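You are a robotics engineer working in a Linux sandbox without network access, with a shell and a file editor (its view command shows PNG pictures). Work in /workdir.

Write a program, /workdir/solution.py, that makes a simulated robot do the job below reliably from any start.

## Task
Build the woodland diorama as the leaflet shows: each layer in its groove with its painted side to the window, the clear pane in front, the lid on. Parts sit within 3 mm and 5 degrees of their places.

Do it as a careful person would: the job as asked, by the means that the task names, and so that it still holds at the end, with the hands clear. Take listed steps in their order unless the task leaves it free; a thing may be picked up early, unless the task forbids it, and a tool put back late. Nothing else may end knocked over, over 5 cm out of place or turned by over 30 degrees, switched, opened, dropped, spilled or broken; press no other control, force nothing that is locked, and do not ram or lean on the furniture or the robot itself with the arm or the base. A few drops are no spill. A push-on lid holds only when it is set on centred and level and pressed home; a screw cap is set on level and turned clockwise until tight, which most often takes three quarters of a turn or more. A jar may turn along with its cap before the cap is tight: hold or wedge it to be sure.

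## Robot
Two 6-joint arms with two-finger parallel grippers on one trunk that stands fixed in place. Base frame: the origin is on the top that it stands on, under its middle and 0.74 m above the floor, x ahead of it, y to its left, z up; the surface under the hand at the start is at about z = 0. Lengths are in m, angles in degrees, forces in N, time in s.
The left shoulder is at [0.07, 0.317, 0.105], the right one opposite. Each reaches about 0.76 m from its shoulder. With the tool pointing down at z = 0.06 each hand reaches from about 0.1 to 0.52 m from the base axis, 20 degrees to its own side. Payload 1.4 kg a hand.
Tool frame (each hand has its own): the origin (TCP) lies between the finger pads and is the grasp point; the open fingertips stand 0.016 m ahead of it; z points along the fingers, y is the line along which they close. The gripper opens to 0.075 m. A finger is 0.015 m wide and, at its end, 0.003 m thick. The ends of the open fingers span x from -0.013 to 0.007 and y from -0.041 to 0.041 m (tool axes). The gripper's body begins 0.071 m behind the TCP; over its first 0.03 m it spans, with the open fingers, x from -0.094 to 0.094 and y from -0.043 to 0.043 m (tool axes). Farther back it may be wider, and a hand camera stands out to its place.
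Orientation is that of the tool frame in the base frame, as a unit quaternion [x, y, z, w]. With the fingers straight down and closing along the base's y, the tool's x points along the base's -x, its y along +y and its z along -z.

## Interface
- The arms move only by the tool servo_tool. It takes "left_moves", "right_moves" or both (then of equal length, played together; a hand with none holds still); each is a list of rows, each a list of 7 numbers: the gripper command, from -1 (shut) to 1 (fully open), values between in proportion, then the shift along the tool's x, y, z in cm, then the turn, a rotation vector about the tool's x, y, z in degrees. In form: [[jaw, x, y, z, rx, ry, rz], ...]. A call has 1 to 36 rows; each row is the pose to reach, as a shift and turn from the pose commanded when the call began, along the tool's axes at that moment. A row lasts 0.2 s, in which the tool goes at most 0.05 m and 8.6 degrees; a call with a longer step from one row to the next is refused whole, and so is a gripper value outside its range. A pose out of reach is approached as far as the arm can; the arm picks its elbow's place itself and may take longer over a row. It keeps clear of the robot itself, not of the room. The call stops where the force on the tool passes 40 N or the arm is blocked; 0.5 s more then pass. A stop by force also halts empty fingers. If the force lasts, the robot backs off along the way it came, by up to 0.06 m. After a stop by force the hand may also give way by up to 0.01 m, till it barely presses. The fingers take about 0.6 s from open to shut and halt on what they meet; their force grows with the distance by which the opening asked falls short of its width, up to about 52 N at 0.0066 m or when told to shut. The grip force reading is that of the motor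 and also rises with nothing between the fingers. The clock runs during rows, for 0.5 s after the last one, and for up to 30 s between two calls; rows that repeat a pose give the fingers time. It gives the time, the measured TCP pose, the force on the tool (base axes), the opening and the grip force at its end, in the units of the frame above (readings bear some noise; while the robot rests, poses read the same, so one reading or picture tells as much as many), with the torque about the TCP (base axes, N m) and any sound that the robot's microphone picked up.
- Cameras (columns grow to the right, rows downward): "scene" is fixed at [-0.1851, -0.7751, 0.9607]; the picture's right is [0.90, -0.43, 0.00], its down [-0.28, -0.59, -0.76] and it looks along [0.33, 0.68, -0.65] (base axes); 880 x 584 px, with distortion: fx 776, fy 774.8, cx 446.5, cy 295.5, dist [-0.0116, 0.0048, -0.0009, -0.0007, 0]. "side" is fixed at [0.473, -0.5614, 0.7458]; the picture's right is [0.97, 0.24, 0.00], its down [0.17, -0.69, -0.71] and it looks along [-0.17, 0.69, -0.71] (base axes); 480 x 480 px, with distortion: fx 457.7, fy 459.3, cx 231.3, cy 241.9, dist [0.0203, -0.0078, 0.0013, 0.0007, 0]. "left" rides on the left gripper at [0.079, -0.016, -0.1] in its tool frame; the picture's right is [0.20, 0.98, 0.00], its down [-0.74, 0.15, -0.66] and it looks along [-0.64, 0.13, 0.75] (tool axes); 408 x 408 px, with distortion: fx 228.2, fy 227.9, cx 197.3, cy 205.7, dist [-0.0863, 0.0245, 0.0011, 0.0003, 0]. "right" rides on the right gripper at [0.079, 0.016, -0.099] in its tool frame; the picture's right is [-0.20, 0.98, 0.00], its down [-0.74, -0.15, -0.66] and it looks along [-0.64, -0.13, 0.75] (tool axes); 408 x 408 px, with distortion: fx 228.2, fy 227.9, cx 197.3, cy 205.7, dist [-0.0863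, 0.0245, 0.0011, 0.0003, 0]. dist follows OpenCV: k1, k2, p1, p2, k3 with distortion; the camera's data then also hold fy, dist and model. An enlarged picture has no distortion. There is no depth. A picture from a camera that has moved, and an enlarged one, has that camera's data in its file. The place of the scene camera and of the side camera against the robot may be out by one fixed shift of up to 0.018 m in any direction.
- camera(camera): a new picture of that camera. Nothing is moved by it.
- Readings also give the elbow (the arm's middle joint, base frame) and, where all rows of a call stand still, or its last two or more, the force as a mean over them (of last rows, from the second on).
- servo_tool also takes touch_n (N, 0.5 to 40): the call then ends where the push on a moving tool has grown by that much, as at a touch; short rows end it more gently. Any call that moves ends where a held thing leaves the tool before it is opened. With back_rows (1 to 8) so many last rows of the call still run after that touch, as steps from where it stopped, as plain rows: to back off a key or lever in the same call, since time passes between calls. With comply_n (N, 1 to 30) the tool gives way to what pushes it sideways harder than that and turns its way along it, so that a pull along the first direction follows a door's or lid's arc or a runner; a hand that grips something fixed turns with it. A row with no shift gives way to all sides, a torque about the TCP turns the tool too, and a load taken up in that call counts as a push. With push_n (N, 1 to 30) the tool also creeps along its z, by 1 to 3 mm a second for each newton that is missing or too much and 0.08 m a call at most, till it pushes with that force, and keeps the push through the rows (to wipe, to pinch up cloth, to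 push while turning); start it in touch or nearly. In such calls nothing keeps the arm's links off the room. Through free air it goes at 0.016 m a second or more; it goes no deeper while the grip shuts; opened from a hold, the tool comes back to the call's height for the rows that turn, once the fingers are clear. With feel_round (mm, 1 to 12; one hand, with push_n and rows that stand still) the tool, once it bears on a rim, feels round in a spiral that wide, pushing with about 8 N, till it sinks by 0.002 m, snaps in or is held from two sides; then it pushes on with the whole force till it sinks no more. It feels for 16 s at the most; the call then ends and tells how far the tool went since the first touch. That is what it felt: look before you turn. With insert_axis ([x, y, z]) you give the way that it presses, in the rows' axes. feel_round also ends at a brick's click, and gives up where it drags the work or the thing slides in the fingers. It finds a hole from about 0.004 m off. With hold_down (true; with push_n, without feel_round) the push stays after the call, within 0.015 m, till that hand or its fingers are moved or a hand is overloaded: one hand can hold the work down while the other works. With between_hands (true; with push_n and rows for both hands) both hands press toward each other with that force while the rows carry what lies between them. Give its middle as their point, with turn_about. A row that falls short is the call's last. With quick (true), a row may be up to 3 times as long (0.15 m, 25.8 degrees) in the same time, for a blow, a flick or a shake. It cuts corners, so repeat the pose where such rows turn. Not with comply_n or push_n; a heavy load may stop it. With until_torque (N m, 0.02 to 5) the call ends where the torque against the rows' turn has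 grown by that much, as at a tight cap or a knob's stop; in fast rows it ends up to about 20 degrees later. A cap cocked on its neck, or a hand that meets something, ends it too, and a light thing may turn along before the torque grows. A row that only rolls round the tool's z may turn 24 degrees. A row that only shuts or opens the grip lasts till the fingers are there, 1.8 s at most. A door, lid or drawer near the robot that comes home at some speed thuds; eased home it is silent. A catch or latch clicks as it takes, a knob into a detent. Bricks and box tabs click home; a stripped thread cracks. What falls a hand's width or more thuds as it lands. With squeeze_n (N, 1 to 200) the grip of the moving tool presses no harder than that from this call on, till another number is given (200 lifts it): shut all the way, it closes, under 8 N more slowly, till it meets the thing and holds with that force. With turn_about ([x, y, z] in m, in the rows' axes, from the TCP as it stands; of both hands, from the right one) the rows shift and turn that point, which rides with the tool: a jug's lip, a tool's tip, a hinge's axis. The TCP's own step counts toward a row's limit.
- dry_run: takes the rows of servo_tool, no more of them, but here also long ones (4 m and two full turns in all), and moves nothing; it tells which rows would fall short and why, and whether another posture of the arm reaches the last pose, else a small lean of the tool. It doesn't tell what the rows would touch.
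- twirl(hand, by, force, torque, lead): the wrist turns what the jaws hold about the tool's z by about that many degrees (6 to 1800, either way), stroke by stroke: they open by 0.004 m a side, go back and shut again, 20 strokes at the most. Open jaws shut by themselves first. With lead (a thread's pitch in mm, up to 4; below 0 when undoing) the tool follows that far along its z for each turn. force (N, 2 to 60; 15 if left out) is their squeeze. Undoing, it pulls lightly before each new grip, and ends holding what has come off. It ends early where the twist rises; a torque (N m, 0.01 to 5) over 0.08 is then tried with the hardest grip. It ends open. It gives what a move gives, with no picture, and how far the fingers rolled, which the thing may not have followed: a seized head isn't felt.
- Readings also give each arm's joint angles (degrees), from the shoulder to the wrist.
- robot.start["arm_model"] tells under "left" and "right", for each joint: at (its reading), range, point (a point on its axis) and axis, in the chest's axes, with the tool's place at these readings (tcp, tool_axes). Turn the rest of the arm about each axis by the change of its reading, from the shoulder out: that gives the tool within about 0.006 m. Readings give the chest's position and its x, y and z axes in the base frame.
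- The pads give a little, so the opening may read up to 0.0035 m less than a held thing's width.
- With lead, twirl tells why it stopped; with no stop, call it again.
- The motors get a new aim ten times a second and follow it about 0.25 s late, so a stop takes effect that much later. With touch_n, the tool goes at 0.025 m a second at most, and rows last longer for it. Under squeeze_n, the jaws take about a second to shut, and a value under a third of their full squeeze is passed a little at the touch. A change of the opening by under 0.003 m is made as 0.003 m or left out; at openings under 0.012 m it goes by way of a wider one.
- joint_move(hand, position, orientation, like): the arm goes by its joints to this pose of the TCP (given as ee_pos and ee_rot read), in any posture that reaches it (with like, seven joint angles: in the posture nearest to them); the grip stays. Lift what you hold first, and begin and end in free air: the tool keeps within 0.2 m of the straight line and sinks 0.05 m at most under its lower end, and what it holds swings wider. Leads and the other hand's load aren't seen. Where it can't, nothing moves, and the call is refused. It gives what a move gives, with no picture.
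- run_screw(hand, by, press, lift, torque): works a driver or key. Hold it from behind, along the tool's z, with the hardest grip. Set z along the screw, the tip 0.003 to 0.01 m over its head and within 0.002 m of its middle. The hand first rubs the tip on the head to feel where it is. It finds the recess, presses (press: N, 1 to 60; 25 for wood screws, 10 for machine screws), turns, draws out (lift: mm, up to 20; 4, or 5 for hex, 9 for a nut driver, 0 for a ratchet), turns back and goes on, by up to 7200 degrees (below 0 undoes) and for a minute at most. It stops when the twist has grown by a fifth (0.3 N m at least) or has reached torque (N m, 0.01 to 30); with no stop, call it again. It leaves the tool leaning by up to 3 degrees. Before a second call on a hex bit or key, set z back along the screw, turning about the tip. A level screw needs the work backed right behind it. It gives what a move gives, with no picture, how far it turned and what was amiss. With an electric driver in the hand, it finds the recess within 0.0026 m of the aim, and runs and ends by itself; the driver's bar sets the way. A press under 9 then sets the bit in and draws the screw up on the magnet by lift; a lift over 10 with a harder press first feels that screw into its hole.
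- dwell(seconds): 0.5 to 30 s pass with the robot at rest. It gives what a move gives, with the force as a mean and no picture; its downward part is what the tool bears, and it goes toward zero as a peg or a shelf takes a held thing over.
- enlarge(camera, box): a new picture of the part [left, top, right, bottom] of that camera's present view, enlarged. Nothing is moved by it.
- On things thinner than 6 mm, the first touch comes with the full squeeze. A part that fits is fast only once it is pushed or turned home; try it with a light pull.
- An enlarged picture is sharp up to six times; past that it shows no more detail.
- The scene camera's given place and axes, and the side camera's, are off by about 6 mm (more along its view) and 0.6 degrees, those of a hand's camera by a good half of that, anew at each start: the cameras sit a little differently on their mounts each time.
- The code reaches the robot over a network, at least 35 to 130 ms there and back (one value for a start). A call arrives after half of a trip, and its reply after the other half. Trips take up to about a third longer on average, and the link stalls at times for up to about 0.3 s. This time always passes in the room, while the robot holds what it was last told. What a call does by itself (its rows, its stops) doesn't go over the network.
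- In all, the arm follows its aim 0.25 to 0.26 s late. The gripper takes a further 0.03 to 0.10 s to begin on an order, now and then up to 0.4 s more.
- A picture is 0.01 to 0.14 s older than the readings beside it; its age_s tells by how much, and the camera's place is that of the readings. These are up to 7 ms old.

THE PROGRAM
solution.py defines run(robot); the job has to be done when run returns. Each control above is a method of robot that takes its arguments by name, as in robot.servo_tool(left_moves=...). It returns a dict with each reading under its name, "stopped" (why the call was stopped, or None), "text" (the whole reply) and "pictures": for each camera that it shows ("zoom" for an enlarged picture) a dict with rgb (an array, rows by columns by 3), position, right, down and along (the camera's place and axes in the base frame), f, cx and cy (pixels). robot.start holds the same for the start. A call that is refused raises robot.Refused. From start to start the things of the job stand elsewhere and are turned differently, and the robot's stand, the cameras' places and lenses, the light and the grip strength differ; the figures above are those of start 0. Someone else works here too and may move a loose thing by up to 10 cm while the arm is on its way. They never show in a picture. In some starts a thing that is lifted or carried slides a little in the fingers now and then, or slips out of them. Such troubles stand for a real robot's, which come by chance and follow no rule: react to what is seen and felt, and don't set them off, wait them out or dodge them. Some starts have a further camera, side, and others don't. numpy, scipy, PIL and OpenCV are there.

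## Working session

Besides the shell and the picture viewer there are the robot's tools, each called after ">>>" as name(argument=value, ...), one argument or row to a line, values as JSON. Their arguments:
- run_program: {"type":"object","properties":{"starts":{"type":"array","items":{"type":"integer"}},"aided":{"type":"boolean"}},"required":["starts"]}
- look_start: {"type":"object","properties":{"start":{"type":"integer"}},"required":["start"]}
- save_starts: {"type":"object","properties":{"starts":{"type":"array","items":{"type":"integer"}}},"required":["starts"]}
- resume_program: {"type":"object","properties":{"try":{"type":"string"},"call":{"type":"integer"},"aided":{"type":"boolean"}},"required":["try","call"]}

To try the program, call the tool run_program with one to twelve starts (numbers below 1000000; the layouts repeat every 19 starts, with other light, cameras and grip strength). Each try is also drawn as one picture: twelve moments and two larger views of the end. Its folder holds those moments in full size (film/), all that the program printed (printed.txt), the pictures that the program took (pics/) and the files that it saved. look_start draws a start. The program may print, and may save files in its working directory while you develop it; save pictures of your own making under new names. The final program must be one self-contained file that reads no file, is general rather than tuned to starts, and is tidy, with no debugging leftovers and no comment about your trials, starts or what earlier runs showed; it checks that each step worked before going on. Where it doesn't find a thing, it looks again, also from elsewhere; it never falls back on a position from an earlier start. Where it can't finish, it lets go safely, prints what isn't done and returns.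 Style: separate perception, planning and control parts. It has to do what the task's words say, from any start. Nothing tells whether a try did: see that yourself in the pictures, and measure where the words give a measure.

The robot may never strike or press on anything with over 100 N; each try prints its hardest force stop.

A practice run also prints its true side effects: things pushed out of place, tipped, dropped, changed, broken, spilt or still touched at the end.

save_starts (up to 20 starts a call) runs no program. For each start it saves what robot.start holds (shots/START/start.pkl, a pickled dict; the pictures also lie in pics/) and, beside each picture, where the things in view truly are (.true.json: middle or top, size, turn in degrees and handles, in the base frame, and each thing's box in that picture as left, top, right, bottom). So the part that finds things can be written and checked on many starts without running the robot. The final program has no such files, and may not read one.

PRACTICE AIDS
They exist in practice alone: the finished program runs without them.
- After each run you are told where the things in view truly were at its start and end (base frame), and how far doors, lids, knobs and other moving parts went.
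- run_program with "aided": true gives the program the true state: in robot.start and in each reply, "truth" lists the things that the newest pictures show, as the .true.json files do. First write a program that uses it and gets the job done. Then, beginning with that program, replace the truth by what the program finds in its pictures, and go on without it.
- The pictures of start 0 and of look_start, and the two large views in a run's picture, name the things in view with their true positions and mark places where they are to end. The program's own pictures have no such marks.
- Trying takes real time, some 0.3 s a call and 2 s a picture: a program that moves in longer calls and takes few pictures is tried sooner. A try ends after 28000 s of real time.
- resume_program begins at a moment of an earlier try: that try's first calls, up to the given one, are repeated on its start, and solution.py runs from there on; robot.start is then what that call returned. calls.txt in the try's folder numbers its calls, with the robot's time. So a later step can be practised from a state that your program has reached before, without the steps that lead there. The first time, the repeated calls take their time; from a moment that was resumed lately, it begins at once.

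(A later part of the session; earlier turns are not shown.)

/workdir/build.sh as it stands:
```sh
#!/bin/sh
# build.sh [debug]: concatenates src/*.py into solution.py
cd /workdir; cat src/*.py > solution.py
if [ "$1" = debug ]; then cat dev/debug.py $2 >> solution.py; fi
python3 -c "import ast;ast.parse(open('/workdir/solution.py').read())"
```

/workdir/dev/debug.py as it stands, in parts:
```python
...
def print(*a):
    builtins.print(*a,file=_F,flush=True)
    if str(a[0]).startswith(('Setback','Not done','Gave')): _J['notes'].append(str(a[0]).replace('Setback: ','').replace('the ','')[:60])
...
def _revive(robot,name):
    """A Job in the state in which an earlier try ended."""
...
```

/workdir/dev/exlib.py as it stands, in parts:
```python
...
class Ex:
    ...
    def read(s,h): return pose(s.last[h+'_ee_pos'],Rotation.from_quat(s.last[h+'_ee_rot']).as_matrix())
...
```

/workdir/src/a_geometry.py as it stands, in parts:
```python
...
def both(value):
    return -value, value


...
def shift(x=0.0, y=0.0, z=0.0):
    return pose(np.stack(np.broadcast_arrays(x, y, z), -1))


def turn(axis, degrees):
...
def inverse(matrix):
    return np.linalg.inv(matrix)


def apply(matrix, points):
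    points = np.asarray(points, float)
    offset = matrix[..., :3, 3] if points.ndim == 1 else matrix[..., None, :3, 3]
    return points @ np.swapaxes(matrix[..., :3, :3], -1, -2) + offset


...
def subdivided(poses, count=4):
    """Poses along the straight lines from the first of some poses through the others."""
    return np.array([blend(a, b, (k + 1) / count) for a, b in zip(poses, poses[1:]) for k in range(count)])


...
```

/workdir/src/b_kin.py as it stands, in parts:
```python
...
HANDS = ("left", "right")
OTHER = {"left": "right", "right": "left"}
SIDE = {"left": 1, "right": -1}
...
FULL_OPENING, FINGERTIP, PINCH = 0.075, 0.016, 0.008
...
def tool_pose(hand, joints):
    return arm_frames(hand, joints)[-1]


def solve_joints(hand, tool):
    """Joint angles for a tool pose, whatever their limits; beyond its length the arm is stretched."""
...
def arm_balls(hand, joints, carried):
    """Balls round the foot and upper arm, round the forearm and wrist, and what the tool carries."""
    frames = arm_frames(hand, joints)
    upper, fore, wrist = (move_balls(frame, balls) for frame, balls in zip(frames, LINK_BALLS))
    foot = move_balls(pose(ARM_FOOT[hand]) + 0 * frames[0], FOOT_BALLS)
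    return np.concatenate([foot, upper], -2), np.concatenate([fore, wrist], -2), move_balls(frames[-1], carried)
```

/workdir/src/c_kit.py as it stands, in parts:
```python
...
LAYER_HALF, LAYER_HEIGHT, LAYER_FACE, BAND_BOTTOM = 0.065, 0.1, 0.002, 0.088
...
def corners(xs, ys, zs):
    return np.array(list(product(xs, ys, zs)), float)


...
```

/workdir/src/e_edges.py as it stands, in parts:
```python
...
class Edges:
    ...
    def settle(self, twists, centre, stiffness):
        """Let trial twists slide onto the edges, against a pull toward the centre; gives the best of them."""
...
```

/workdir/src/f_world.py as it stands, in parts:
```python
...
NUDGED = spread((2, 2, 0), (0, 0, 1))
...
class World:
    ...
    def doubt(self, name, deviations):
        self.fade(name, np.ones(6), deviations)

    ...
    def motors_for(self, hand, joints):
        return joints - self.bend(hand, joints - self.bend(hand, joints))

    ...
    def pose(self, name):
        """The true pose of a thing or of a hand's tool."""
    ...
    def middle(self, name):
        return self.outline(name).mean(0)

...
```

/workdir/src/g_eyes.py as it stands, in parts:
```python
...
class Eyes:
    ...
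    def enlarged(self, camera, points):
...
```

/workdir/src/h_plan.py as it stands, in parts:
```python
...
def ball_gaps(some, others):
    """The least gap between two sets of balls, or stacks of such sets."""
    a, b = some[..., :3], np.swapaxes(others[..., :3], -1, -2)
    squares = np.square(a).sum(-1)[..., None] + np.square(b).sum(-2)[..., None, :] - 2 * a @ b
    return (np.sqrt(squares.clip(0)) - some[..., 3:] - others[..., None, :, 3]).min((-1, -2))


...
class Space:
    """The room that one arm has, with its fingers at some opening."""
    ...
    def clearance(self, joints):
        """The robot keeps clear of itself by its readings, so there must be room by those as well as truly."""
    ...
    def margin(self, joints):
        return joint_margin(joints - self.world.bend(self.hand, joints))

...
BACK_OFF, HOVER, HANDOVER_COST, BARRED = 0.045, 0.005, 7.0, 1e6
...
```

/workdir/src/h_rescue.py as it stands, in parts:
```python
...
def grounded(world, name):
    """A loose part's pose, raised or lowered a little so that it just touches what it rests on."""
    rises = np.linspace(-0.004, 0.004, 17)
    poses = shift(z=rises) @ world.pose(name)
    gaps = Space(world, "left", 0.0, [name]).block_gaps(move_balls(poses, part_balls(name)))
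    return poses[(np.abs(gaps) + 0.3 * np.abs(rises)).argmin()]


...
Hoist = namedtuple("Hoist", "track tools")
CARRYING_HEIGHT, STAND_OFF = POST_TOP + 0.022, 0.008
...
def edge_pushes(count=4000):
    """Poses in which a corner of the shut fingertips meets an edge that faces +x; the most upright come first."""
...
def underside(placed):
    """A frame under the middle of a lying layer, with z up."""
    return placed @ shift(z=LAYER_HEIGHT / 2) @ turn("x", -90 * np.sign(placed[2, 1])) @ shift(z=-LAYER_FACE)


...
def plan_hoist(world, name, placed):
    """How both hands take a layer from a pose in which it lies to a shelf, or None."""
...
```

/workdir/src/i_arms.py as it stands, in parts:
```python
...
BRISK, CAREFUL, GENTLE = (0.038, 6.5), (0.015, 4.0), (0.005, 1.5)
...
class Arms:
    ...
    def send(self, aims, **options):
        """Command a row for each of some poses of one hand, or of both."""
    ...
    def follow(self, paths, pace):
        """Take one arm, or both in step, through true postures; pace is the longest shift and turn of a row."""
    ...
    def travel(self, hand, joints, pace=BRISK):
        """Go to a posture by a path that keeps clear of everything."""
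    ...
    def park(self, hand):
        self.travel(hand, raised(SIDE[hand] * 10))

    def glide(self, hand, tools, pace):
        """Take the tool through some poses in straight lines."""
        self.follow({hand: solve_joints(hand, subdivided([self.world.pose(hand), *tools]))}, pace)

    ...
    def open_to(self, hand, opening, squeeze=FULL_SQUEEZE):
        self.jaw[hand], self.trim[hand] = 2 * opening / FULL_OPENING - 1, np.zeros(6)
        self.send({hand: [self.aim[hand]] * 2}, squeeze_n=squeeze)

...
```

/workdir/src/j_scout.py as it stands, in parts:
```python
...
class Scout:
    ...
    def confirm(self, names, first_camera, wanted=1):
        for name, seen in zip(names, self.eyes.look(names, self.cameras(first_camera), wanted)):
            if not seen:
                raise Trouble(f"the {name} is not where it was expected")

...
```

```bash
cd /workdir; sed -n 60,107p src/b_kin.py; sed -n 1,150p src/h_plan.py
```

```text
def gravity_torques(hand, joints):
    """Roughly what the arm's weight puts on each joint, in N m."""
    frames = arm_frames(hand, joints)
    centres = (0, 0, 0.13), (0.12, 0, 0.055), (0.06, 0, 0.05), (0.04, 0, 0), (-0.04, 0, -0.09)
    weights = 12.0, 9.0, 4.5, 4.0, 7.0
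    moments = [weight * apply(frame, centre) for weight, frame, centre in zip(weights, frames, centres)]
    torques = np.zeros(np.shape(joints))
    for joint, (link, axis) in enumerate([(0, 1), (1, 1), (2, 1), (3, 2), (3, 0)], 1):
        lever = sum(moments[joint - 1:]) - sum(weights[joint - 1:]) * frames[link][..., :3, 3]
        torques[..., joint] = lever[..., 0] * frames[link][..., 1, axis] - lever[..., 1] * frames[link][..., 0, axis]
    return torques


def finger_balls(opening):
    """The fingers are wedges: z, their extent in x, and their thickness."""
    sections = [(0.0145, -0.006, 0.004, 0.003), (0.01, -0.011, 0.005, 0.004), (0.004, -0.016, 0.005, 0.005),
                (-0.004, -0.023, 0.006, 0.007), (-0.012, -0.03, 0.006, 0.009), (-0.021, -0.039, 0.007, 0.013),
                (-0.032, -0.052, 0.009, 0.019), (-0.046, -0.074, 0.012, 0.026), (-0.064, -0.096, 0.014, 0.032)]
    return np.concatenate([
        ball_row((low + size / 2, y, z), (high - size / 2, y, z), size / 2)
        for z, low, high, size in sections for y in both((opening + size) / 2)])


@lru_cache(maxsize=64)
def gripper_balls(hand, opening):
    camera = (0.088, -SIDE[hand] * 0.018, -0.11)
    return np.concatenate(
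        [finger_balls(opening), ball_row((-0.044, 0, -0.11), (-0.044, 0, -0.17), 0.039),
         ball_row((-0.082, -0.02, -0.1), (-0.082, 0.02, -0.1), 0.02),
         ball_row((-0.01, 0, -0.11), camera, 0.016), ball_row(camera, camera, 0.027)]
        + [ball_row((-0.085, y, -0.082), (0.001, y, -0.082), 0.018) for y in (-0.034, 0, 0.034)])


FOOT_BALLS, FOOT_PLATE = ball_row((0, 0, -0.07), (0, 0, 0), 0.062), np.array([0.04, 0.102, 0.02])
LINK_BALLS = (np.r_[ball_row((0, 0, 0), (0, 0, 0.21), 0.045), [(0, 0, UPPER_ARM, 0.06)]],
              np.r_[[(0.05, 0, 0.05, 0.058)], ball_row((0.1, 0, FOREARM_RISE), (FOREARM, 0, FOREARM_RISE), 0.044)],
              np.array([(0.03, 0, 0.03, 0.045), (WRIST_LINK, 0, 0.065, 0.045)]))
POLE_BALLS = np.concatenate([ball_row((0, 0, 0.02), (0, 0, 0.08), 0.06), ball_row((-0.01, 0, 0.1), (-0.16, 0, 0.53), 0.035),
                             ball_row((-0.16, 0, 0.58), (-0.1, 0, 0.66), 0.08)])


def arm_balls(hand, joints, carried):
    """Balls round the foot and upper arm, round the forearm and wrist, and what the tool carries."""
    frames = arm_frames(hand, joints)
    upper, fore, wrist = (move_balls(frame, balls) for frame, balls in zip(frames, LINK_BALLS))
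    foot = move_balls(pose(ARM_FOOT[hand]) + 0 * frames[0], FOOT_BALLS)
    return np.concatenate([foot, upper], -2), np.concatenate([fore, wrist], -2), move_balls(frames[-1], carried)


# ======================================================================
# Planning: keeping clear, and paths
# ======================================================================

PATH_CLEARANCE, TRACK_CLEARANCE = 0.022, 0.001
# The robot does not bring a gripper nearer than this to its upper arm or to the plates that the arms stand on.
OWN_ROOM = 0.014
# An arm that makes way for the other still needs this much round its foot.
SHOULDER_ROOM = 0.02
# The case is so heavy that an arm hangs this much below its command with it.
CASE_DROOP = 0.04


def raised(swivel):
    """A posture high above everything."""
    return np.array([swivel, -10.0, 85, 70, 0, 0])


def ball_gaps(some, others):
    """The least gap between two sets of balls, or stacks of such sets."""
    a, b = some[..., :3], np.swapaxes(others[..., :3], -1, -2)
    squares = np.square(a).sum(-1)[..., None] + np.square(b).sum(-2)[..., None, :] - 2 * a @ b
    return (np.sqrt(squares.clip(0)) - some[..., 3:] - others[..., None, :, 3]).min((-1, -2))


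@lru_cache(maxsize=None)
def part_balls(name):
    """Balls that fill a thing's blocks."""
    balls = []
    for middle, half in MODELS[name].blocks:
        grid = corners(*(np.linspace(-reach, reach, int(np.ceil(reach / 0.009)) + 1) for reach in half - half.min()))
        balls.append(move_balls(middle, np.c_[grid, np.full(len(grid), half.min())]))
    return np.concatenate(balls)


def room_blocks(world):
    """The table, walls just beyond all that is known to be in the room, and the space where missing things may stand."""
    sides = np.concatenate([world.outline(name)[:, 1:2] + both(0.02 if name in SEATS else 0.14) for name in world.riders(None)]
                           + [foot[None, 1:2] + both(0.14) for foot in ARM_FOOT.values()]
                           + [view.pose[1:2, 3:] + both(0.11 * (name in HANDS)) for name, view in world.cameras.items()])
    far = max([0.5] + [world.outline(name)[:, 0].max() + 0.12 * (name in SLOTS) for name in world.riders(None)])
    blocks = [block(both(2), both(2), (-1, 0)), block((far, 2), both(2), both(2)),
              block(both(2), (sides.max(), 2), both(2)), block(both(2), (-2, sides.min()), both(2))]
    blocks += [(pose(foot * (1, 1, 0)), FOOT_PLATE + OWN_ROOM) for foot in ARM_FOOT.values()]
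    if world.missing:
        blocks.append(block((0.2, 2), both(2), (0, POST_TOP if "case" in world.things else 2 * END_OUTSIDE)))
    if world.missing & set(SEATS):
        middle, half = block(both(WALL_OUTSIDE), both(END_OUTSIDE), (0, POST_TOP + 0.07))
        blocks.append((world.pose("case") @ middle, half))
    return blocks


class Space:
    """The room that one arm has, with its fingers at some opening."""

    def __init__(self, world, hand, opening, without=(), partner_postures=None):
        """Things, or the other hand, named in without do not count. The other arm may be given other postures."""
        self.world, self.hand, self.gripper = world, hand, gripper_balls(hand, opening)
        held = world.riders(hand)
        self.load = np.concatenate([np.zeros((0, 4))] + [
            move_balls(world.relative(name, hand), part_balls(name)) for name in held if name not in without])
        self.load[:, 3] += CASE_DROOP * ("case" in held)
        blocks = room_blocks(world) + [(world.pose(name) @ middle, half) for name in world.things
                                       if name not in without and name not in held
                                       for middle, half in MODELS[name].blocks]
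        into = inverse(np.array([middle for middle, _ in blocks]))
        self.turns = into[:, :3, :3].transpose(1, 0, 2).reshape(-1, 3).astype(np.float32)
        self.shifts = into[:, :3, 3].T.reshape(-1, 1).astype(np.float32)
        self.halves = np.array([half for _, half in blocks]).T.reshape(-1, 1).astype(np.float32)
        other = OTHER[hand]
        postures = world.joints(other) if partner_postures is None else partner_postures
        partner = [np.concatenate(arm_balls(other, joints, gripper_balls(other, world.opening[other])), -2).reshape(-1, 4)
                   for joints in (postures, world.motors_for(other, postures))]
        if other in without:
            partner = [balls[:len(FOOT_BALLS)] + (0, 0, 0, SHOULDER_ROOM) for balls in partner]
        self.balls, self.balls_as_read = (np.r_[POLE_BALLS, balls] for balls in partner)

    def block_gaps(self, balls):
        centres = balls[..., :3].reshape(-1, 3).T.astype(np.float32)
        beyond = (np.abs(self.turns @ centres + self.shifts) - self.halves).clip(0)
        squares = np.square(beyond).reshape(3, -1, centres.shape[1]).sum(0).min(0)
        return (np.sqrt(squares).reshape(balls.shape[:-1]) - balls[..., 3]).min(-1)

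    def clearance(self, joints):
        """The robot keeps clear of itself by its readings, so there must be room by those as well as truly."""
        carried = np.concatenate([self.gripper, self.load])
        upper, fore, tool = arm_balls(self.hand, joints, carried)
        read = arm_balls(self.hand, joints - self.world.bend(self.hand, joints), self.gripper[::2])
        moving, as_read = (np.concatenate(arm, -2)[..., len(FOOT_BALLS) + 1:, :] for arm in ((upper, fore, tool), read))
        outer = tool[..., np.linalg.norm(carried[:, :3] - WRIST_IN_TOOL, axis=1) > 0.125, :]
        own = np.minimum(ball_gaps(tool, upper) - OWN_ROOM, ball_gaps(outer, fore) + 0.02)
        return np.min([self.block_gaps(moving), ball_gaps(moving, self.balls), own,
                       ball_gaps(as_read, self.balls_as_read) + 0.005], 0)

    def margin(self, joints):
        return joint_margin(joints - self.world.bend(self.hand, joints))

    def path(self, start, goal):
        """Postures to go through by straight moves of the joints. Near a tight end, less room will do."""
        ends = np.array([start, goal])
        end_clearance, end_margin = self.clearance(ends), self.margin(ends).min()

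        def free(a, b):
            joints = np.linspace(a, b, int(np.abs((b - a) * [1, 1, 1, 0.6, 0.5, 0.3]).sum() / 2) + 2)
            for part in joints[1::4], np.delete(joints, np.s_[1::4], 0):
                from_ends = np.linalg.norm(part[:, None] - ends, axis=2)
                needed = (end_clearance - 0.002 + room * from_ends / 50).min(1).clip(None, room)
                if self.margin(part).min() < min(2, end_margin - 0.5) or (self.clearance(part) < needed).any():
                    return False
            return True

        for room in PATH_CLEARANCE, PATH_CLEARANCE / 2:
            for share, back in product((0, 0.3, 0.6, 1), (0, 8, 16)):
                a, b = (end + share * (raised(end[0]) - end) - back * np.eye(6)[1] for end in ends)
                if free(start, a) and free(b, goal) and free(a, b):
                    return shortened([start, a, b, goal], free)
            path = grow_trees(start, goal, free)
            if path:
                return shortened(path, free)
        raise NoWay(f"the {self.hand} arm has no free path")


def grow_trees(start, goal, free):
    """Join two postures by growing a random tree of paths from each."""
    trees = [[start]], [[goal]]
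    known = np.array([start, goal, raised(start[0])])

    def nearest(tree, target):
        return tree[np.linalg.norm([branch[-1] for branch in tree] - target, axis=1).argmin()]

    for attempt in range(2000):
        room = 20 + attempt / 25
        target = RANDOM.uniform(np.maximum(known.min(0) - room, JOINT_LOW), np.minimum(known.max(0) + room, JOINT_HIGH))
        branch = nearest(trees[attempt % 2], target)
        new = branch[-1] + unit(target - branch[-1]) * RANDOM.choice((4, 10, 20, 40))
        if free(branch[-1], new):
            trees[attempt % 2].append(branch + [new])
            facing = nearest(trees[1 - attempt % 2], new)
            if free(new, facing[-1]):
                path = branch + [new] + facing[::-1]
                return path[::-1] if attempt % 2 else path
    return None


def shortened(path, free):
    kept, index = [path[0]], 0
    while index < len(path) - 1:
        index = next((k for k in range(len(path) - 1, index + 1, -1) if free(path[index], path[k])), index + 1)
```

```bash
cd /workdir; cat > dev/x7.py <<'EOF'
# stepwise hoist experiment, resumed from the end of 023_start5
def _run(robot):
    j=_revive(robot,'023_start5'); w,sc,a=j.world,j.scout,j.arms; name='blue layer'
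    print('plate',w.middle(name)*1000)
    hoist=plan_hoist(w,name,grounded(w,name))
    for h in HANDS: print(h,'tool z',hoist.tools[h][:3,2].round(2).tolist(),'y',hoist.tools[h][:3,1].round(2).tolist(),'tip',apply(hoist.tools[h],(0,0,FINGERTIP))*1000)
    frame=inverse(w.pose(name))@hoist.track[0]
    apart={h:shift(x=SIDE[h]*STAND_OFF)@hoist.tools[h] for h in HANDS}
    for h in HANDS: a.open_to(h,0.); a.park(h)
    for h in HANDS: a.travel(h,solve_joints(h,shift(z=BACK_OFF)@hoist.track[0]@apart[h]))
    w.doubt(name,NUDGED); sc.confirm([name],'left',2)
    for h in HANDS: a.glide(h,shift(z=[BACK_OFF,STAND_OFF])@w.pose(name)@frame@apart[h],CAREFUL)
    sc.confirm([name],'left',2)
    start=w.pose(name)@frame; print('start',start[:3,3]*1000,start[:3,2].round(3).tolist())
    def rep(tag):
        print('REP',tag,*[f'| {h} at {(inverse(start)@w.pose(h)@inverse(hoist.tools[h])@pose(apply(hoist.tools[h],(0,0,FINGERTIP))))[:3,3]*1000-apply(hoist.tools[h],(0,0,FINGERTIP))*1000} F {start[:3,:3].T@a.readings[h+"_ft_force"]}' for h in HANDS])
    def pics():
        for h in HANDS:
            for c in HANDS[::SIDE[h]]:
                p=apply(w.pose(h),(0,0,FINGERTIP))
                v=j.eyes.enlarged(c,p+corners(*[both(.012)]*3)); _shots.append(cv2.resize(v.rgb,(300,300),interpolation=cv2.INTER_AREA))
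        cv2.imwrite('x.png',np.vstack([np.hstack(_shots[i:i+4]) for i in range(0,len(_shots),4)])[:,:,::-1])
    def go(x,z):
        a.follow({h:solve_joints(h,subdivided([w.pose(h),shift(z=z/1000)@start@shift(x=SIDE[h]*x/1000)@hoist.tools[h]])) for h in HANDS},GENTLE); rep((x,z))
    for h in HANDS: a.settle(h,shift(z=STAND_OFF)@start@apart[h])
    rep('settled')
    for z in 5,2,0,-2,-4,-6,-8: go(8,z)
    pics()
    for x in 4,0,-4,-8,-12: go(x,-5)
    pics()
    for z in 0,5,15,30: go(-12,z)
    pics()
    for z in 15,0: go(-12,z)
    go(8,0); go(8,30)
_shots=[]
EOF
./build.sh debug dev/x7.py; grep -n "def subdivided" -A8 src/*.py; grep -n "^BACK_OFF\|BACK_OFF.*=" src/h_plan.py | head -3
```

```text
src/a_geometry.py:106:def subdivided(poses, count=4):
src/a_geometry.py-107-    """Poses along the straight lines from the first of some poses through the others."""
src/a_geometry.py-108-    return np.array([blend(a, b, (k + 1) / count) for a, b in zip(poses, poses[1:]) for k in range(count)])
src/a_geometry.py-109-
src/a_geometry.py-110-
src/a_geometry.py-111-def on_table(x, y, yaw, z=0.0):
src/a_geometry.py-112-    return shift(x, y, z) @ turn("z", yaw)
src/a_geometry.py-113-
src/a_geometry.py-114-
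165:BACK_OFF, HOVER, HANDOVER_COST, BARRED = 0.045, 0.005, 7.0, 1e6
```

>>> resume_program(
  try="023_start5",
  call=313,
)

```text
start 5: the program ran to its end; ended at 833 s after 0 calls; force stops 0; side effects: none; picture: runs/030_start5/film.png
truly, at the start (base frame, m): diorama case middle [0.275, -0.209, 0.062], turned -79.0 degrees; blue sky layer middle [0.294, 0.157, 0.058], turned -82.0 degrees; purple mountain layer middle [0.16, 0.138, 0.058], turned -82.0 degrees; teal hill layer middle [0.191, -0.445, 0.058], turned -98.0 degrees; green fir layer middle [0.383, 0.17, 0.058], turned -82.0 degrees; yellow fence layer middle [0.249, 0.151, 0.058], turned -82.0 degrees; red toadstool layer middle [0.338, 0.163, 0.058], turned -82.0 degrees; black bough layer middle [0.205, 0.145, 0.058], turned -82.0 degrees; clear pane middle [0.149, -0.439, 0.058], turned -98.0 degrees; skylight lid middle [0.311, -0.462, 0.036], turned -98.0 degrees; diorama leaflet middle [0.577, -0.165, 0.133], turned -88.0 degrees; ledger paper pad middle [0.58, 0.31, 0.006], turned -93.0 degrees; layer rack middle [0.272, 0.154, 0.014], turned -82.0 degrees; lid board middle [0.27, -0.456, 0.014], turned -98.0 degrees; floral paper pad middle [0.58, -0.575, 0.006], turned -88.0 degrees
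truly, at the end (base frame, m): diorama case middle [0.275, -0.209, 0.062], turned -79.0 degrees; blue sky layer middle [0.232, -0.039, 0.002], turned -29.0 degrees; purple mountain layer middle [0.16, 0.138, 0.058], turned -82.0 degrees; teal hill layer middle [0.191, -0.445, 0.058], turned -98.0 degrees; green fir layer middle [0.383, 0.17, 0.058], turned -82.0 degrees; yellow fence layer middle [0.249, 0.151, 0.058], turned -82.0 degrees; red toadstool layer middle [0.338, 0.163, 0.058], turned -82.0 degrees; black bough layer middle [0.207, 0.146, 0.058], turned -82.0 degrees; clear pane middle [0.149, -0.439, 0.058], turned -98.0 degrees; skylight lid middle [0.311, -0.462, 0.036], turned -98.0 degrees; lid board middle [0.27, -0.456, 0.014], turned -98.0 degrees; layer rack middle [0.272, 0.154, 0.014], turned -82.0 degrees; diorama leaflet middle [0.577, -0.165, 0.133], turned -88.0 degrees; ledger paper pad middle [0.58, 0.31, 0.006], turned -93.0 degrees; floral paper pad middle [0.58, -0.575, 0.006], turned -88.0 degrees
done=0 real=605 cpu=2 calls=0 EXC AttributeError("'NoneType' object has no attribute 'tools'")
```

```bash
cd /workdir; python3 - <<'EOF'
s=open('dev/x7.py').read()
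s=s.replace("hoist=plan_hoist(w,name,grounded(w,name))","hoist=_plan(w,name,grounded(w,name))")
s+='''
def _plan(world,name,placed):
    spaces = {hand: Space(world, hand, 0.0, (name, OTHER[hand])) for hand in HANDS}
    def passable(hand, track, tools, room):
        joints = solve_joints(hand, track @ tools[:, None])
        easy = np.nonzero(spaces[hand].margin(joints).min(1) > 4)[0][:150]
        return tools[[index for index in easy if spaces[hand].clearance(joints[index]).min() > room]]
    for quarter in range(4):
        start, half = underside(placed) @ turn("z", 90 * quarter), (LAYER_HALF, LAYER_HEIGHT / 2)[quarter % 2]
        tools = {hand: turn("z", 90 - 90 * SIDE[hand]) @ shift(x=half) @ edge_pushes() for hand in HANDS}
        for hand in HANDS:
            tools[hand] = passable(hand, np.array([shift(z=0.008) @ start @ shift(x=SIDE[hand] * STAND_OFF), shift(z=.04)@start]), tools[hand], 0.003)
        print(quarter,[len(t) for t in tools.values()])
        for pair in product(*(tools[h][::3] for h in HANDS)):
            arms = [np.concatenate(arm_balls(hand, solve_joints(hand, start @ tool), spaces[hand].gripper), -2) for hand, tool in zip(HANDS, pair)]
            if ball_gaps(*arms).min() > 0.03: return Hoist(np.array([start]), dict(zip(HANDS, pair)))
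'''
open('dev/x7.py','w').write(s)
EOF
./build.sh debug dev/x7.py
```

```text
(no output)
```

>>> resume_program(
  try="023_start5",
  call=313,
)

```text
start 5: the program ran to its end; ended at 891 s after 45 calls; force stops 0; side effects: none; picture: runs/031_start5/film.png
truly, at the start (base frame, m): diorama case middle [0.275, -0.209, 0.062], turned -79.0 degrees; blue sky layer middle [0.294, 0.157, 0.058], turned -82.0 degrees; purple mountain layer middle [0.16, 0.138, 0.058], turned -82.0 degrees; teal hill layer middle [0.191, -0.445, 0.058], turned -98.0 degrees; green fir layer middle [0.383, 0.17, 0.058], turned -82.0 degrees; yellow fence layer middle [0.249, 0.151, 0.058], turned -82.0 degrees; red toadstool layer middle [0.338, 0.163, 0.058], turned -82.0 degrees; black bough layer middle [0.205, 0.145, 0.058], turned -82.0 degrees; clear pane middle [0.149, -0.439, 0.058], turned -98.0 degrees; skylight lid middle [0.311, -0.462, 0.036], turned -98.0 degrees; diorama leaflet middle [0.577, -0.165, 0.133], turned -88.0 degrees; ledger paper pad middle [0.58, 0.31, 0.006], turned -93.0 degrees; layer rack middle [0.272, 0.154, 0.014], turned -82.0 degrees; lid board middle [0.27, -0.456, 0.014], turned -98.0 degrees; floral paper pad middle [0.58, -0.575, 0.006], turned -88.0 degrees
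truly, at the end (base frame, m): diorama case middle [0.275, -0.209, 0.062], turned -79.0 degrees; blue sky layer middle [0.229, -0.036, 0.002], turned -30.0 degrees; purple mountain layer middle [0.16, 0.138, 0.058], turned -82.0 degrees; teal hill layer middle [0.191, -0.445, 0.058], turned -98.0 degrees; green fir layer middle [0.383, 0.17, 0.058], turned -82.0 degrees; yellow fence layer middle [0.249, 0.151, 0.058], turned -82.0 degrees; red toadstool layer middle [0.338, 0.163, 0.058], turned -82.0 degrees; black bough layer middle [0.207, 0.146, 0.058], turned -82.0 degrees; clear pane middle [0.149, -0.439, 0.058], turned -98.0 degrees; skylight lid middle [0.311, -0.462, 0.036], turned -98.0 degrees; layer rack middle [0.272, 0.154, 0.014], turned -82.0 degrees; diorama leaflet middle [0.577, -0.165, 0.133], turned -88.0 degrees; lid board middle [0.27, -0.456, 0.014], turned -98.0 degrees
done=0 real=53 cpu=2 calls=45
```

```bash
cd /workdir; grep -v "fit#\|call" runs/031_start5/debug.txt | cut -c1-170 | head -40
```

```text
plate [232.9 -36.5   1.4]
0 [2, 19]
left tool z [-0.12, -0.39, -0.91] y [-0.02, 0.92, -0.39] tip [69.  -2.9  1.9]
right tool z [0.2, 0.39, -0.9] y [-0.9, -0.29, -0.33] tip [-69.2   2.6   2.1]
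start [232.5 -36.3   0.6] [0.011, -0.004, 1.0]
  settled 0.9 in 0
  settled 1.1 in 1
REP settled | left at [7.3 0.6 8.2] F [-0.9  0.2 -0.3] | right at [-7.7 -0.1  6.9] F [0.1 0.9 0.7]
REP (8, 5) | left at [7.7 0.1 5.4] F [-0.2 -0.2  0.2] | right at [-8.1 -0.9  4.6] F [0.2 0.4 1.2]
REP (8, 2) | left at [7.6 0.8 1.8] F [-2.1  1.6  0.4] | right at [-8.  -1.2  1.7] F [ 1.  -0.9  1.2]
REP (8, 0) | left at [7.1 0.5 0.6] F [-3.8 -0.   0.2] | right at [-7.1 -0.8  0.2] F [-0.7  0.6  0.9]
REP (8, -2) | left at [ 6.6  0.4 -0.9] F [-1.6  1.4  2.4] | right at [-7.1 -0.9 -1. ] F [-2.2 -1.1 12.5]
REP (8, -4) | left at [ 6.5  0.5 -1.3] F [-0.3  0.5  3.9] | right at [-7.  -0.9 -1.3] F [-4.6 -4.2 14.8]
REP (8, -6) | left at [ 6.2  0.4 -1.7] F [2.4 1.2 8.2] | right at [-6.9 -1.  -2. ] F [-4.6 -7.3 17.1]
REP (8, -8) | left at [ 6.1  0.1 -2.1] F [-2.6  3.   8.1] | right at [-6.9 -1.3 -2.4] F [-5.8 -6.7 23.9]
REP (4, -5) | left at [ 5.9 -0.2 -1.3] F [2.4 1.7 6.2] | right at [-6.2 -0.7 -1.2] F [-5.7 -5.9 17.2]
REP (0, -5) | left at [ 5.1 -0.6 -1.4] F [5.2 3.  8.1] | right at [-5.6 -1.  -1.4] F [-8.4 -5.9 18.2]
REP (-4, -5) | left at [ 3.7 -0.2 -1.7] F [5.1 3.1 8.1] | right at [-5.1 -1.1 -1.7] F [-8.5 -6.5 22.9]
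REP (-8, -5) | left at [ 3.2 -0.3 -1.9] F [ 6.7  3.6 10.3] | right at [-4.5 -1.2 -1.9] F [-9.8 -6.6 23.9]
REP (-12, -5) | left at [ 2.9 -0.4 -2.2] F [ 7.3  3.9 10.7] | right at [-4.1 -1.  -2.2] F [-12.2  -8.2  23.6]
REP (-12, 0) | left at [-6.1 -0.1 -0.4] F [ 3.   0.5 -0.1] | right at [-4.7 -0.8 -1. ] F [-7.8 -5.3 11.2]
REP (-12, 5) | left at [-1.2 -2.2  1.9] F [ 2.3  0.3 -0.1] | right at [-0.4  0.7  2.4] F [-4.2  0.9 -0.4]
REP (-12, 15) | left at [-12.7   1.   14.7] F [-1.6  0.5 -1.2] | right at [11.   0.1 14.3] F [ 0.   1.  -0.8]
REP (-12, 30) | left at [-12.5   0.9  28.9] F [ 0.2  1.1 -1.6] | right at [10.6 -0.7 29.3] F [ 0.8  0.7 -1. ]
REP (-12, 15) | left at [-12.6   1.7  15.4] F [-0.5  0.3 -0.1] | right at [10.9 -0.5 14.1] F [-0.1 -0.9  0.7]
REP (-12, 0) | left at [-13.5   0.8   2.3] F [-1.6  1.3  3.7] | right at [12.5 -2.4  2.1] F [-3.3 -6.1 17. ]
REP (8, 0) | left at [ 6.5 -1.   1.2] F [-4.1  0.8  0.2] | right at [ 0.8 -1.1  2.9] F [ 1.2 -1.2  2.4]
REP (8, 30) | left at [ 7.  0. 29.] F [ 0.4 -1.1 -0.6] | right at [-7.4 -0.3 29. ] F [-0.1  0.6 -0.8]
left offset [1.38, -0.63, -0.62, 0.53, -1.15, 1.29] sag [0.0, 0.09, 0.14, 0.28, 0.1, 0.0] slack [0.0, 0.19, -0.01, 0.18, 0.04, 0.06] [-2.1  3.1  2.8 -0.1  0.   0.2]
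right offset [0.05, 0.08, -0.91, -0.42, 0.67, -0.56] sag [0.0, 0.05, 0.22, -0.01, 0.23, 0.03] slack [0.0, 0.13, -0.01, -0.02, -0.19, 0.32] [-3.5  2.3  2.9 -0.3 -0.2  0. ]
```

View /workdir/runs/031_start5/x.png

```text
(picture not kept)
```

```bash
cd /workdir; python3 - <<'EOF'
s=open('dev/x7.py').read()
a=s.index("    for z in 5,2,0,-2"); b=s.index("_shots=[]")
s=s[:a]+'''    for z in 3,0: go(8,z)
    for x in 3,0,-3,-6,-10,-15: go(x,-.3)
    pics()
    for z in 3,6,15,30: go(-15,z)
    pics()
    for z in 15,3: go(-15,z)
    go(8,3); go(8,30)
'''+s[b:]
open('dev/x7.py','w').write(s)
EOF
./build.sh debug dev/x7.py
```

```text
(no output)
```

>>> resume_program(
  try="023_start5",
  call=313,
)

```text
start 5: the program ran to its end; ended at 887 s after 39 calls; force stops 0; side effects: none; picture: runs/032_start5/film.png
truly, at the start (base frame, m): diorama case middle [0.275, -0.209, 0.062], turned -79.0 degrees; blue sky layer middle [0.294, 0.157, 0.058], turned -82.0 degrees; purple mountain layer middle [0.16, 0.138, 0.058], turned -82.0 degrees; teal hill layer middle [0.191, -0.445, 0.058], turned -98.0 degrees; green fir layer middle [0.383, 0.17, 0.058], turned -82.0 degrees; yellow fence layer middle [0.249, 0.151, 0.058], turned -82.0 degrees; red toadstool layer middle [0.338, 0.163, 0.058], turned -82.0 degrees; black bough layer middle [0.205, 0.145, 0.058], turned -82.0 degrees; clear pane middle [0.149, -0.439, 0.058], turned -98.0 degrees; skylight lid middle [0.311, -0.462, 0.036], turned -98.0 degrees; diorama leaflet middle [0.577, -0.165, 0.133], turned -88.0 degrees; ledger paper pad middle [0.58, 0.31, 0.006], turned -93.0 degrees; layer rack middle [0.272, 0.154, 0.014], turned -82.0 degrees; lid board middle [0.27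, -0.456, 0.014], turned -98.0 degrees; floral paper pad middle [0.58, -0.575, 0.006], turned -88.0 degrees
truly, at the end (base frame, m): diorama case middle [0.275, -0.209, 0.062], turned -79.0 degrees; blue sky layer middle [0.228, -0.034, 0.002], turned -31.0 degrees; purple mountain layer middle [0.16, 0.138, 0.058], turned -82.0 degrees; teal hill layer middle [0.191, -0.445, 0.058], turned -98.0 degrees; green fir layer middle [0.383, 0.17, 0.058], turned -82.0 degrees; yellow fence layer middle [0.249, 0.151, 0.058], turned -82.0 degrees; red toadstool layer middle [0.338, 0.163, 0.058], turned -82.0 degrees; black bough layer middle [0.207, 0.146, 0.058], turned -82.0 degrees; clear pane middle [0.149, -0.439, 0.058], turned -98.0 degrees; skylight lid middle [0.311, -0.462, 0.036], turned -98.0 degrees; layer rack middle [0.272, 0.154, 0.014], turned -82.0 degrees; diorama leaflet middle [0.577, -0.165, 0.133], turned -88.0 degrees; lid board middle [0.27, -0.456, 0.014], turned -98.0 degrees
done=0 real=54 cpu=1 calls=39
```

```bash
cd /workdir; grep "REP" runs/032_start5/debug.txt | cut -c1-170
```

```text
REP settled | left at [7.6 0.6 7.5] F [-0.8 -0.4  1. ] | right at [-8.6  1.4  7.9] F [-0.8 -0.2  0.3]
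REP (8, 3) | left at [8.1 0.6 3. ] F [-0.6 -0.9  0.8] | right at [-7.8 -1.4  2.1] F [-0.1  0.2  0.6]
REP (8, 0) | left at [7.7 0.2 0.2] F [-0.2 -0.1  0.8] | right at [-7.2 -0.8 -0.5] F [-1.3 -0.4  3.8]
REP (3, -0.3) | left at [ 6.  -0.6 -0.5] F [ 5.2 -0.4  2.4] | right at [-6.8 -0.5 -0.2] F [-4.  -0.7  5.1]
REP (0, -0.3) | left at [-0.2  0.6  0.5] F [-1.8  0.8 -1.4] | right at [-6.  -0.5 -0.5] F [-6.3 -1.5  7.5]
REP (-3, -0.3) | left at [-4.5 -0.5 -0.4] F [ 3.8 -0.7  1.1] | right at [-5.7 -0.6 -0.6] F [-6.5 -2.1  9.3]
REP (-6, -0.3) | left at [-4.6 -1.1 -0.5] F [ 3.2 -0.9  1.9] | right at [-5.3 -0.6 -0.7] F [-7.8 -4.   9.7]
REP (-10, -0.3) | left at [-5.7 -1.4 -0.7] F [ 4.4 -0.8  2. ] | right at [-4.8 -0.7 -0.7] F [-9.3 -3.2 11.1]
REP (-15, -0.3) | left at [-6.9 -2.4 -0.7] F [ 3.8 -0.5  1.3] | right at [-4.2 -0.8 -0.9] F [-9.5 -3.7 12.6]
REP (-15, 3) | left at [-0.4 -1.5  0.1] F [ 3.5 -0.7 -0.3] | right at [1.2 1.5 0.2] F [-3.8  0.   0.6]
REP (-15, 6) | left at [ 0.2 -2.2  2.5] F [ 6.9 -0.4  0.9] | right at [2.3 3.5 4.1] F [-4.   0.9 -0.1]
REP (-15, 15) | left at [-15.7  -0.3  14.4] F [-1.  -0.7 -0.1] | right at [14.5  0.7 14.4] F [-0.4  0.6 -0.5]
REP (-15, 30) | left at [-16.3   0.5  28.4] F [-0.   0.7 -1. ] | right at [14.1  0.6 28.8] F [ 0.2  0.3 -1.4]
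REP (-15, 15) | left at [-15.9  -0.1  14.8] F [-1.   0.4 -0. ] | right at [14.2 -0.8 14.2] F [0.5 0.4 1.2]
REP (-15, 3) | left at [-15.2   0.    3.1] F [-0.1  0.   0.9] | right at [15.  -1.6  3. ] F [-1.1 -0.2  5.5]
REP (8, 3) | left at [7.7 0.  2.1] F [-4.3  2.   0.6] | right at [-6.3  0.1  3. ] F [ 1.1 -2.3 -0.2]
REP (8, 30) | left at [ 6.1  0.8 27.5] F [ 0.3 -0.5 -1.1] | right at [-7.5 -0.1 29.5] F [-0.5  0.3 -2.1]
```

```bash
cd /workdir; python3 - <<'EOF'
s=open('dev/x7.py').read()
a=s.index("    for z in 3,0: go(8,z)"); b=s.index("_shots=[]")
s=s[:a]+'''    for z in 3,-1: go(8,z)
    last=[(8,-1)]
    def on(x,z,n):
        P=np.r_[np.linspace(last[0],(x,z),n+1)[1:],[(x,z)]*2]; last[0]=(x,z)
        a.send({h:[tool_pose(h,w.motors_for(h,solve_joints(h,shift(z=p[1]/1000)@start@shift(x=SIDE[h]*p[0]/1000)@hoist.tools[h]))) for p in P] for h in HANDS}); rep((x,z))
    on(-12,-1,8)
    for z in 1,3,5,7: on(-12,z,4)
    on(-12,15,6); on(-12,30,6)
    pics()
    on(-12,3,10); on(8,3,5); go(8,30)
'''+s[b:]
open('dev/x7.py','w').write(s)
EOF
./build.sh debug dev/x7.py
```

```text
(no output)
```

>>> resume_program(
  try="023_start5",
  call=313,
)

```text
start 5: the program ran to its end; ended at 878 s after 29 calls; force stops 0; side effects: none; picture: runs/033_start5/film.png
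truly, at the start (base frame, m): diorama case middle [0.275, -0.209, 0.062], turned -79.0 degrees; blue sky layer middle [0.294, 0.157, 0.058], turned -82.0 degrees; purple mountain layer middle [0.16, 0.138, 0.058], turned -82.0 degrees; teal hill layer middle [0.191, -0.445, 0.058], turned -98.0 degrees; green fir layer middle [0.383, 0.17, 0.058], turned -82.0 degrees; yellow fence layer middle [0.249, 0.151, 0.058], turned -82.0 degrees; red toadstool layer middle [0.338, 0.163, 0.058], turned -82.0 degrees; black bough layer middle [0.205, 0.145, 0.058], turned -82.0 degrees; clear pane middle [0.149, -0.439, 0.058], turned -98.0 degrees; skylight lid middle [0.311, -0.462, 0.036], turned -98.0 degrees; diorama leaflet middle [0.577, -0.165, 0.133], turned -88.0 degrees; ledger paper pad middle [0.58, 0.31, 0.006], turned -93.0 degrees; layer rack middle [0.272, 0.154, 0.014], turned -82.0 degrees; lid board middle [0.27, -0.456, 0.014], turned -98.0 degrees; floral paper pad middle [0.58, -0.575, 0.006], turned -88.0 degrees
truly, at the end (base frame, m): diorama case middle [0.275, -0.209, 0.062], turned -79.0 degrees; blue sky layer middle [0.234, -0.037, 0.002], turned -31.0 degrees; purple mountain layer middle [0.16, 0.138, 0.058], turned -82.0 degrees; teal hill layer middle [0.191, -0.445, 0.058], turned -98.0 degrees; green fir layer middle [0.383, 0.17, 0.058], turned -82.0 degrees; yellow fence layer middle [0.249, 0.151, 0.058], turned -82.0 degrees; red toadstool layer middle [0.338, 0.163, 0.058], turned -82.0 degrees; black bough layer middle [0.207, 0.146, 0.058], turned -82.0 degrees; clear pane middle [0.149, -0.439, 0.058], turned -98.0 degrees; skylight lid middle [0.311, -0.462, 0.036], turned -98.0 degrees; layer rack middle [0.272, 0.154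, 0.014], turned -82.0 degrees; diorama leaflet middle [0.577, -0.165, 0.133], turned -88.0 degrees; lid board middle [0.27, -0.456, 0.014], turned -98.0 degrees
done=0 real=42 cpu=1 calls=29
```

```bash
cd /workdir; grep "REP" runs/033_start5/debug.txt | cut -c1-170
```

```text
REP settled | left at [7.7 0.  8.5] F [ 0.3 -0.   1.2] | right at [-8.7  0.2  7. ] F [ 1.4 -0.6  0. ]
REP (8, 3) | left at [7.2 0.1 3.3] F [ 0.2 -0.7  0.5] | right at [-7.4 -1.2  2.2] F [ 0.6 -0.7  1.2]
REP (8, -1) | left at [5.4 1.6 0.7] F [-0.  -0.2  1.5] | right at [-7.4 -1.6 -0.9] F [-0.4 -2.3  4.7]
REP (-12, -1) | left at [ 0.9  0.4 -1.2] F [6.3 2.9 6.7] | right at [-4.3 -1.5 -1.4] F [-9.9 -4.7 15.6]
REP (-12, 1) | left at [-5.8  0.1  0. ] F [2.  0.1 0. ] | right at [-4.5 -1.4 -1. ] F [-8.5 -2.7 10.2]
REP (-12, 3) | left at [-1.6 -1.1  0.7] F [ 1.4 -0.3 -0.8] | right at [-0.9  0.2  0.3] F [-4.6 -0.5  1.1]
REP (-12, 5) | left at [-1.  -1.5  1.6] F [ 4.  -0.6 -0.1] | right at [-0.2  1.9  1.9] F [-2.5 -1.7 -1.6]
REP (-12, 7) | left at [-0.6 -1.9  3.8] F [ 5.6 -0.4  0.1] | right at [0.6 3.5 3.7] F [-2.6 -1.  -1. ]
REP (-12, 15) | left at [-12.4   1.9  10.3] F [ 0.6  0.4 -0.7] | right at [10.   1.3 12.5] F [-0.2  0.1 -0.7]
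REP (-12, 30) | left at [-11.4   1.3  26.1] F [ 2.2 -0.4 -0.7] | right at [10.  -0.1 27.7] F [ 0.4 -0.3 -1.2]
REP (-12, 3) | left at [-12.5   1.4   4.5] F [-0.5 -0.4  1.4] | right at [10.8 -2.5  3.2] F [-0.2 -1.6  2.7]
REP (8, 3) | left at [ 8.7 -0.5  3.6] F [-4.3  0.6 -0.2] | right at [-8.5  1.2  2.2] F [ 1.7 -2.1 -0.8]
REP (8, 30) | left at [ 7.1  0.2 29.2] F [-1.3  0.7 -0.6] | right at [-9.2  0.7 28.4] F [ 0.7 -0.3 -0.9]
```

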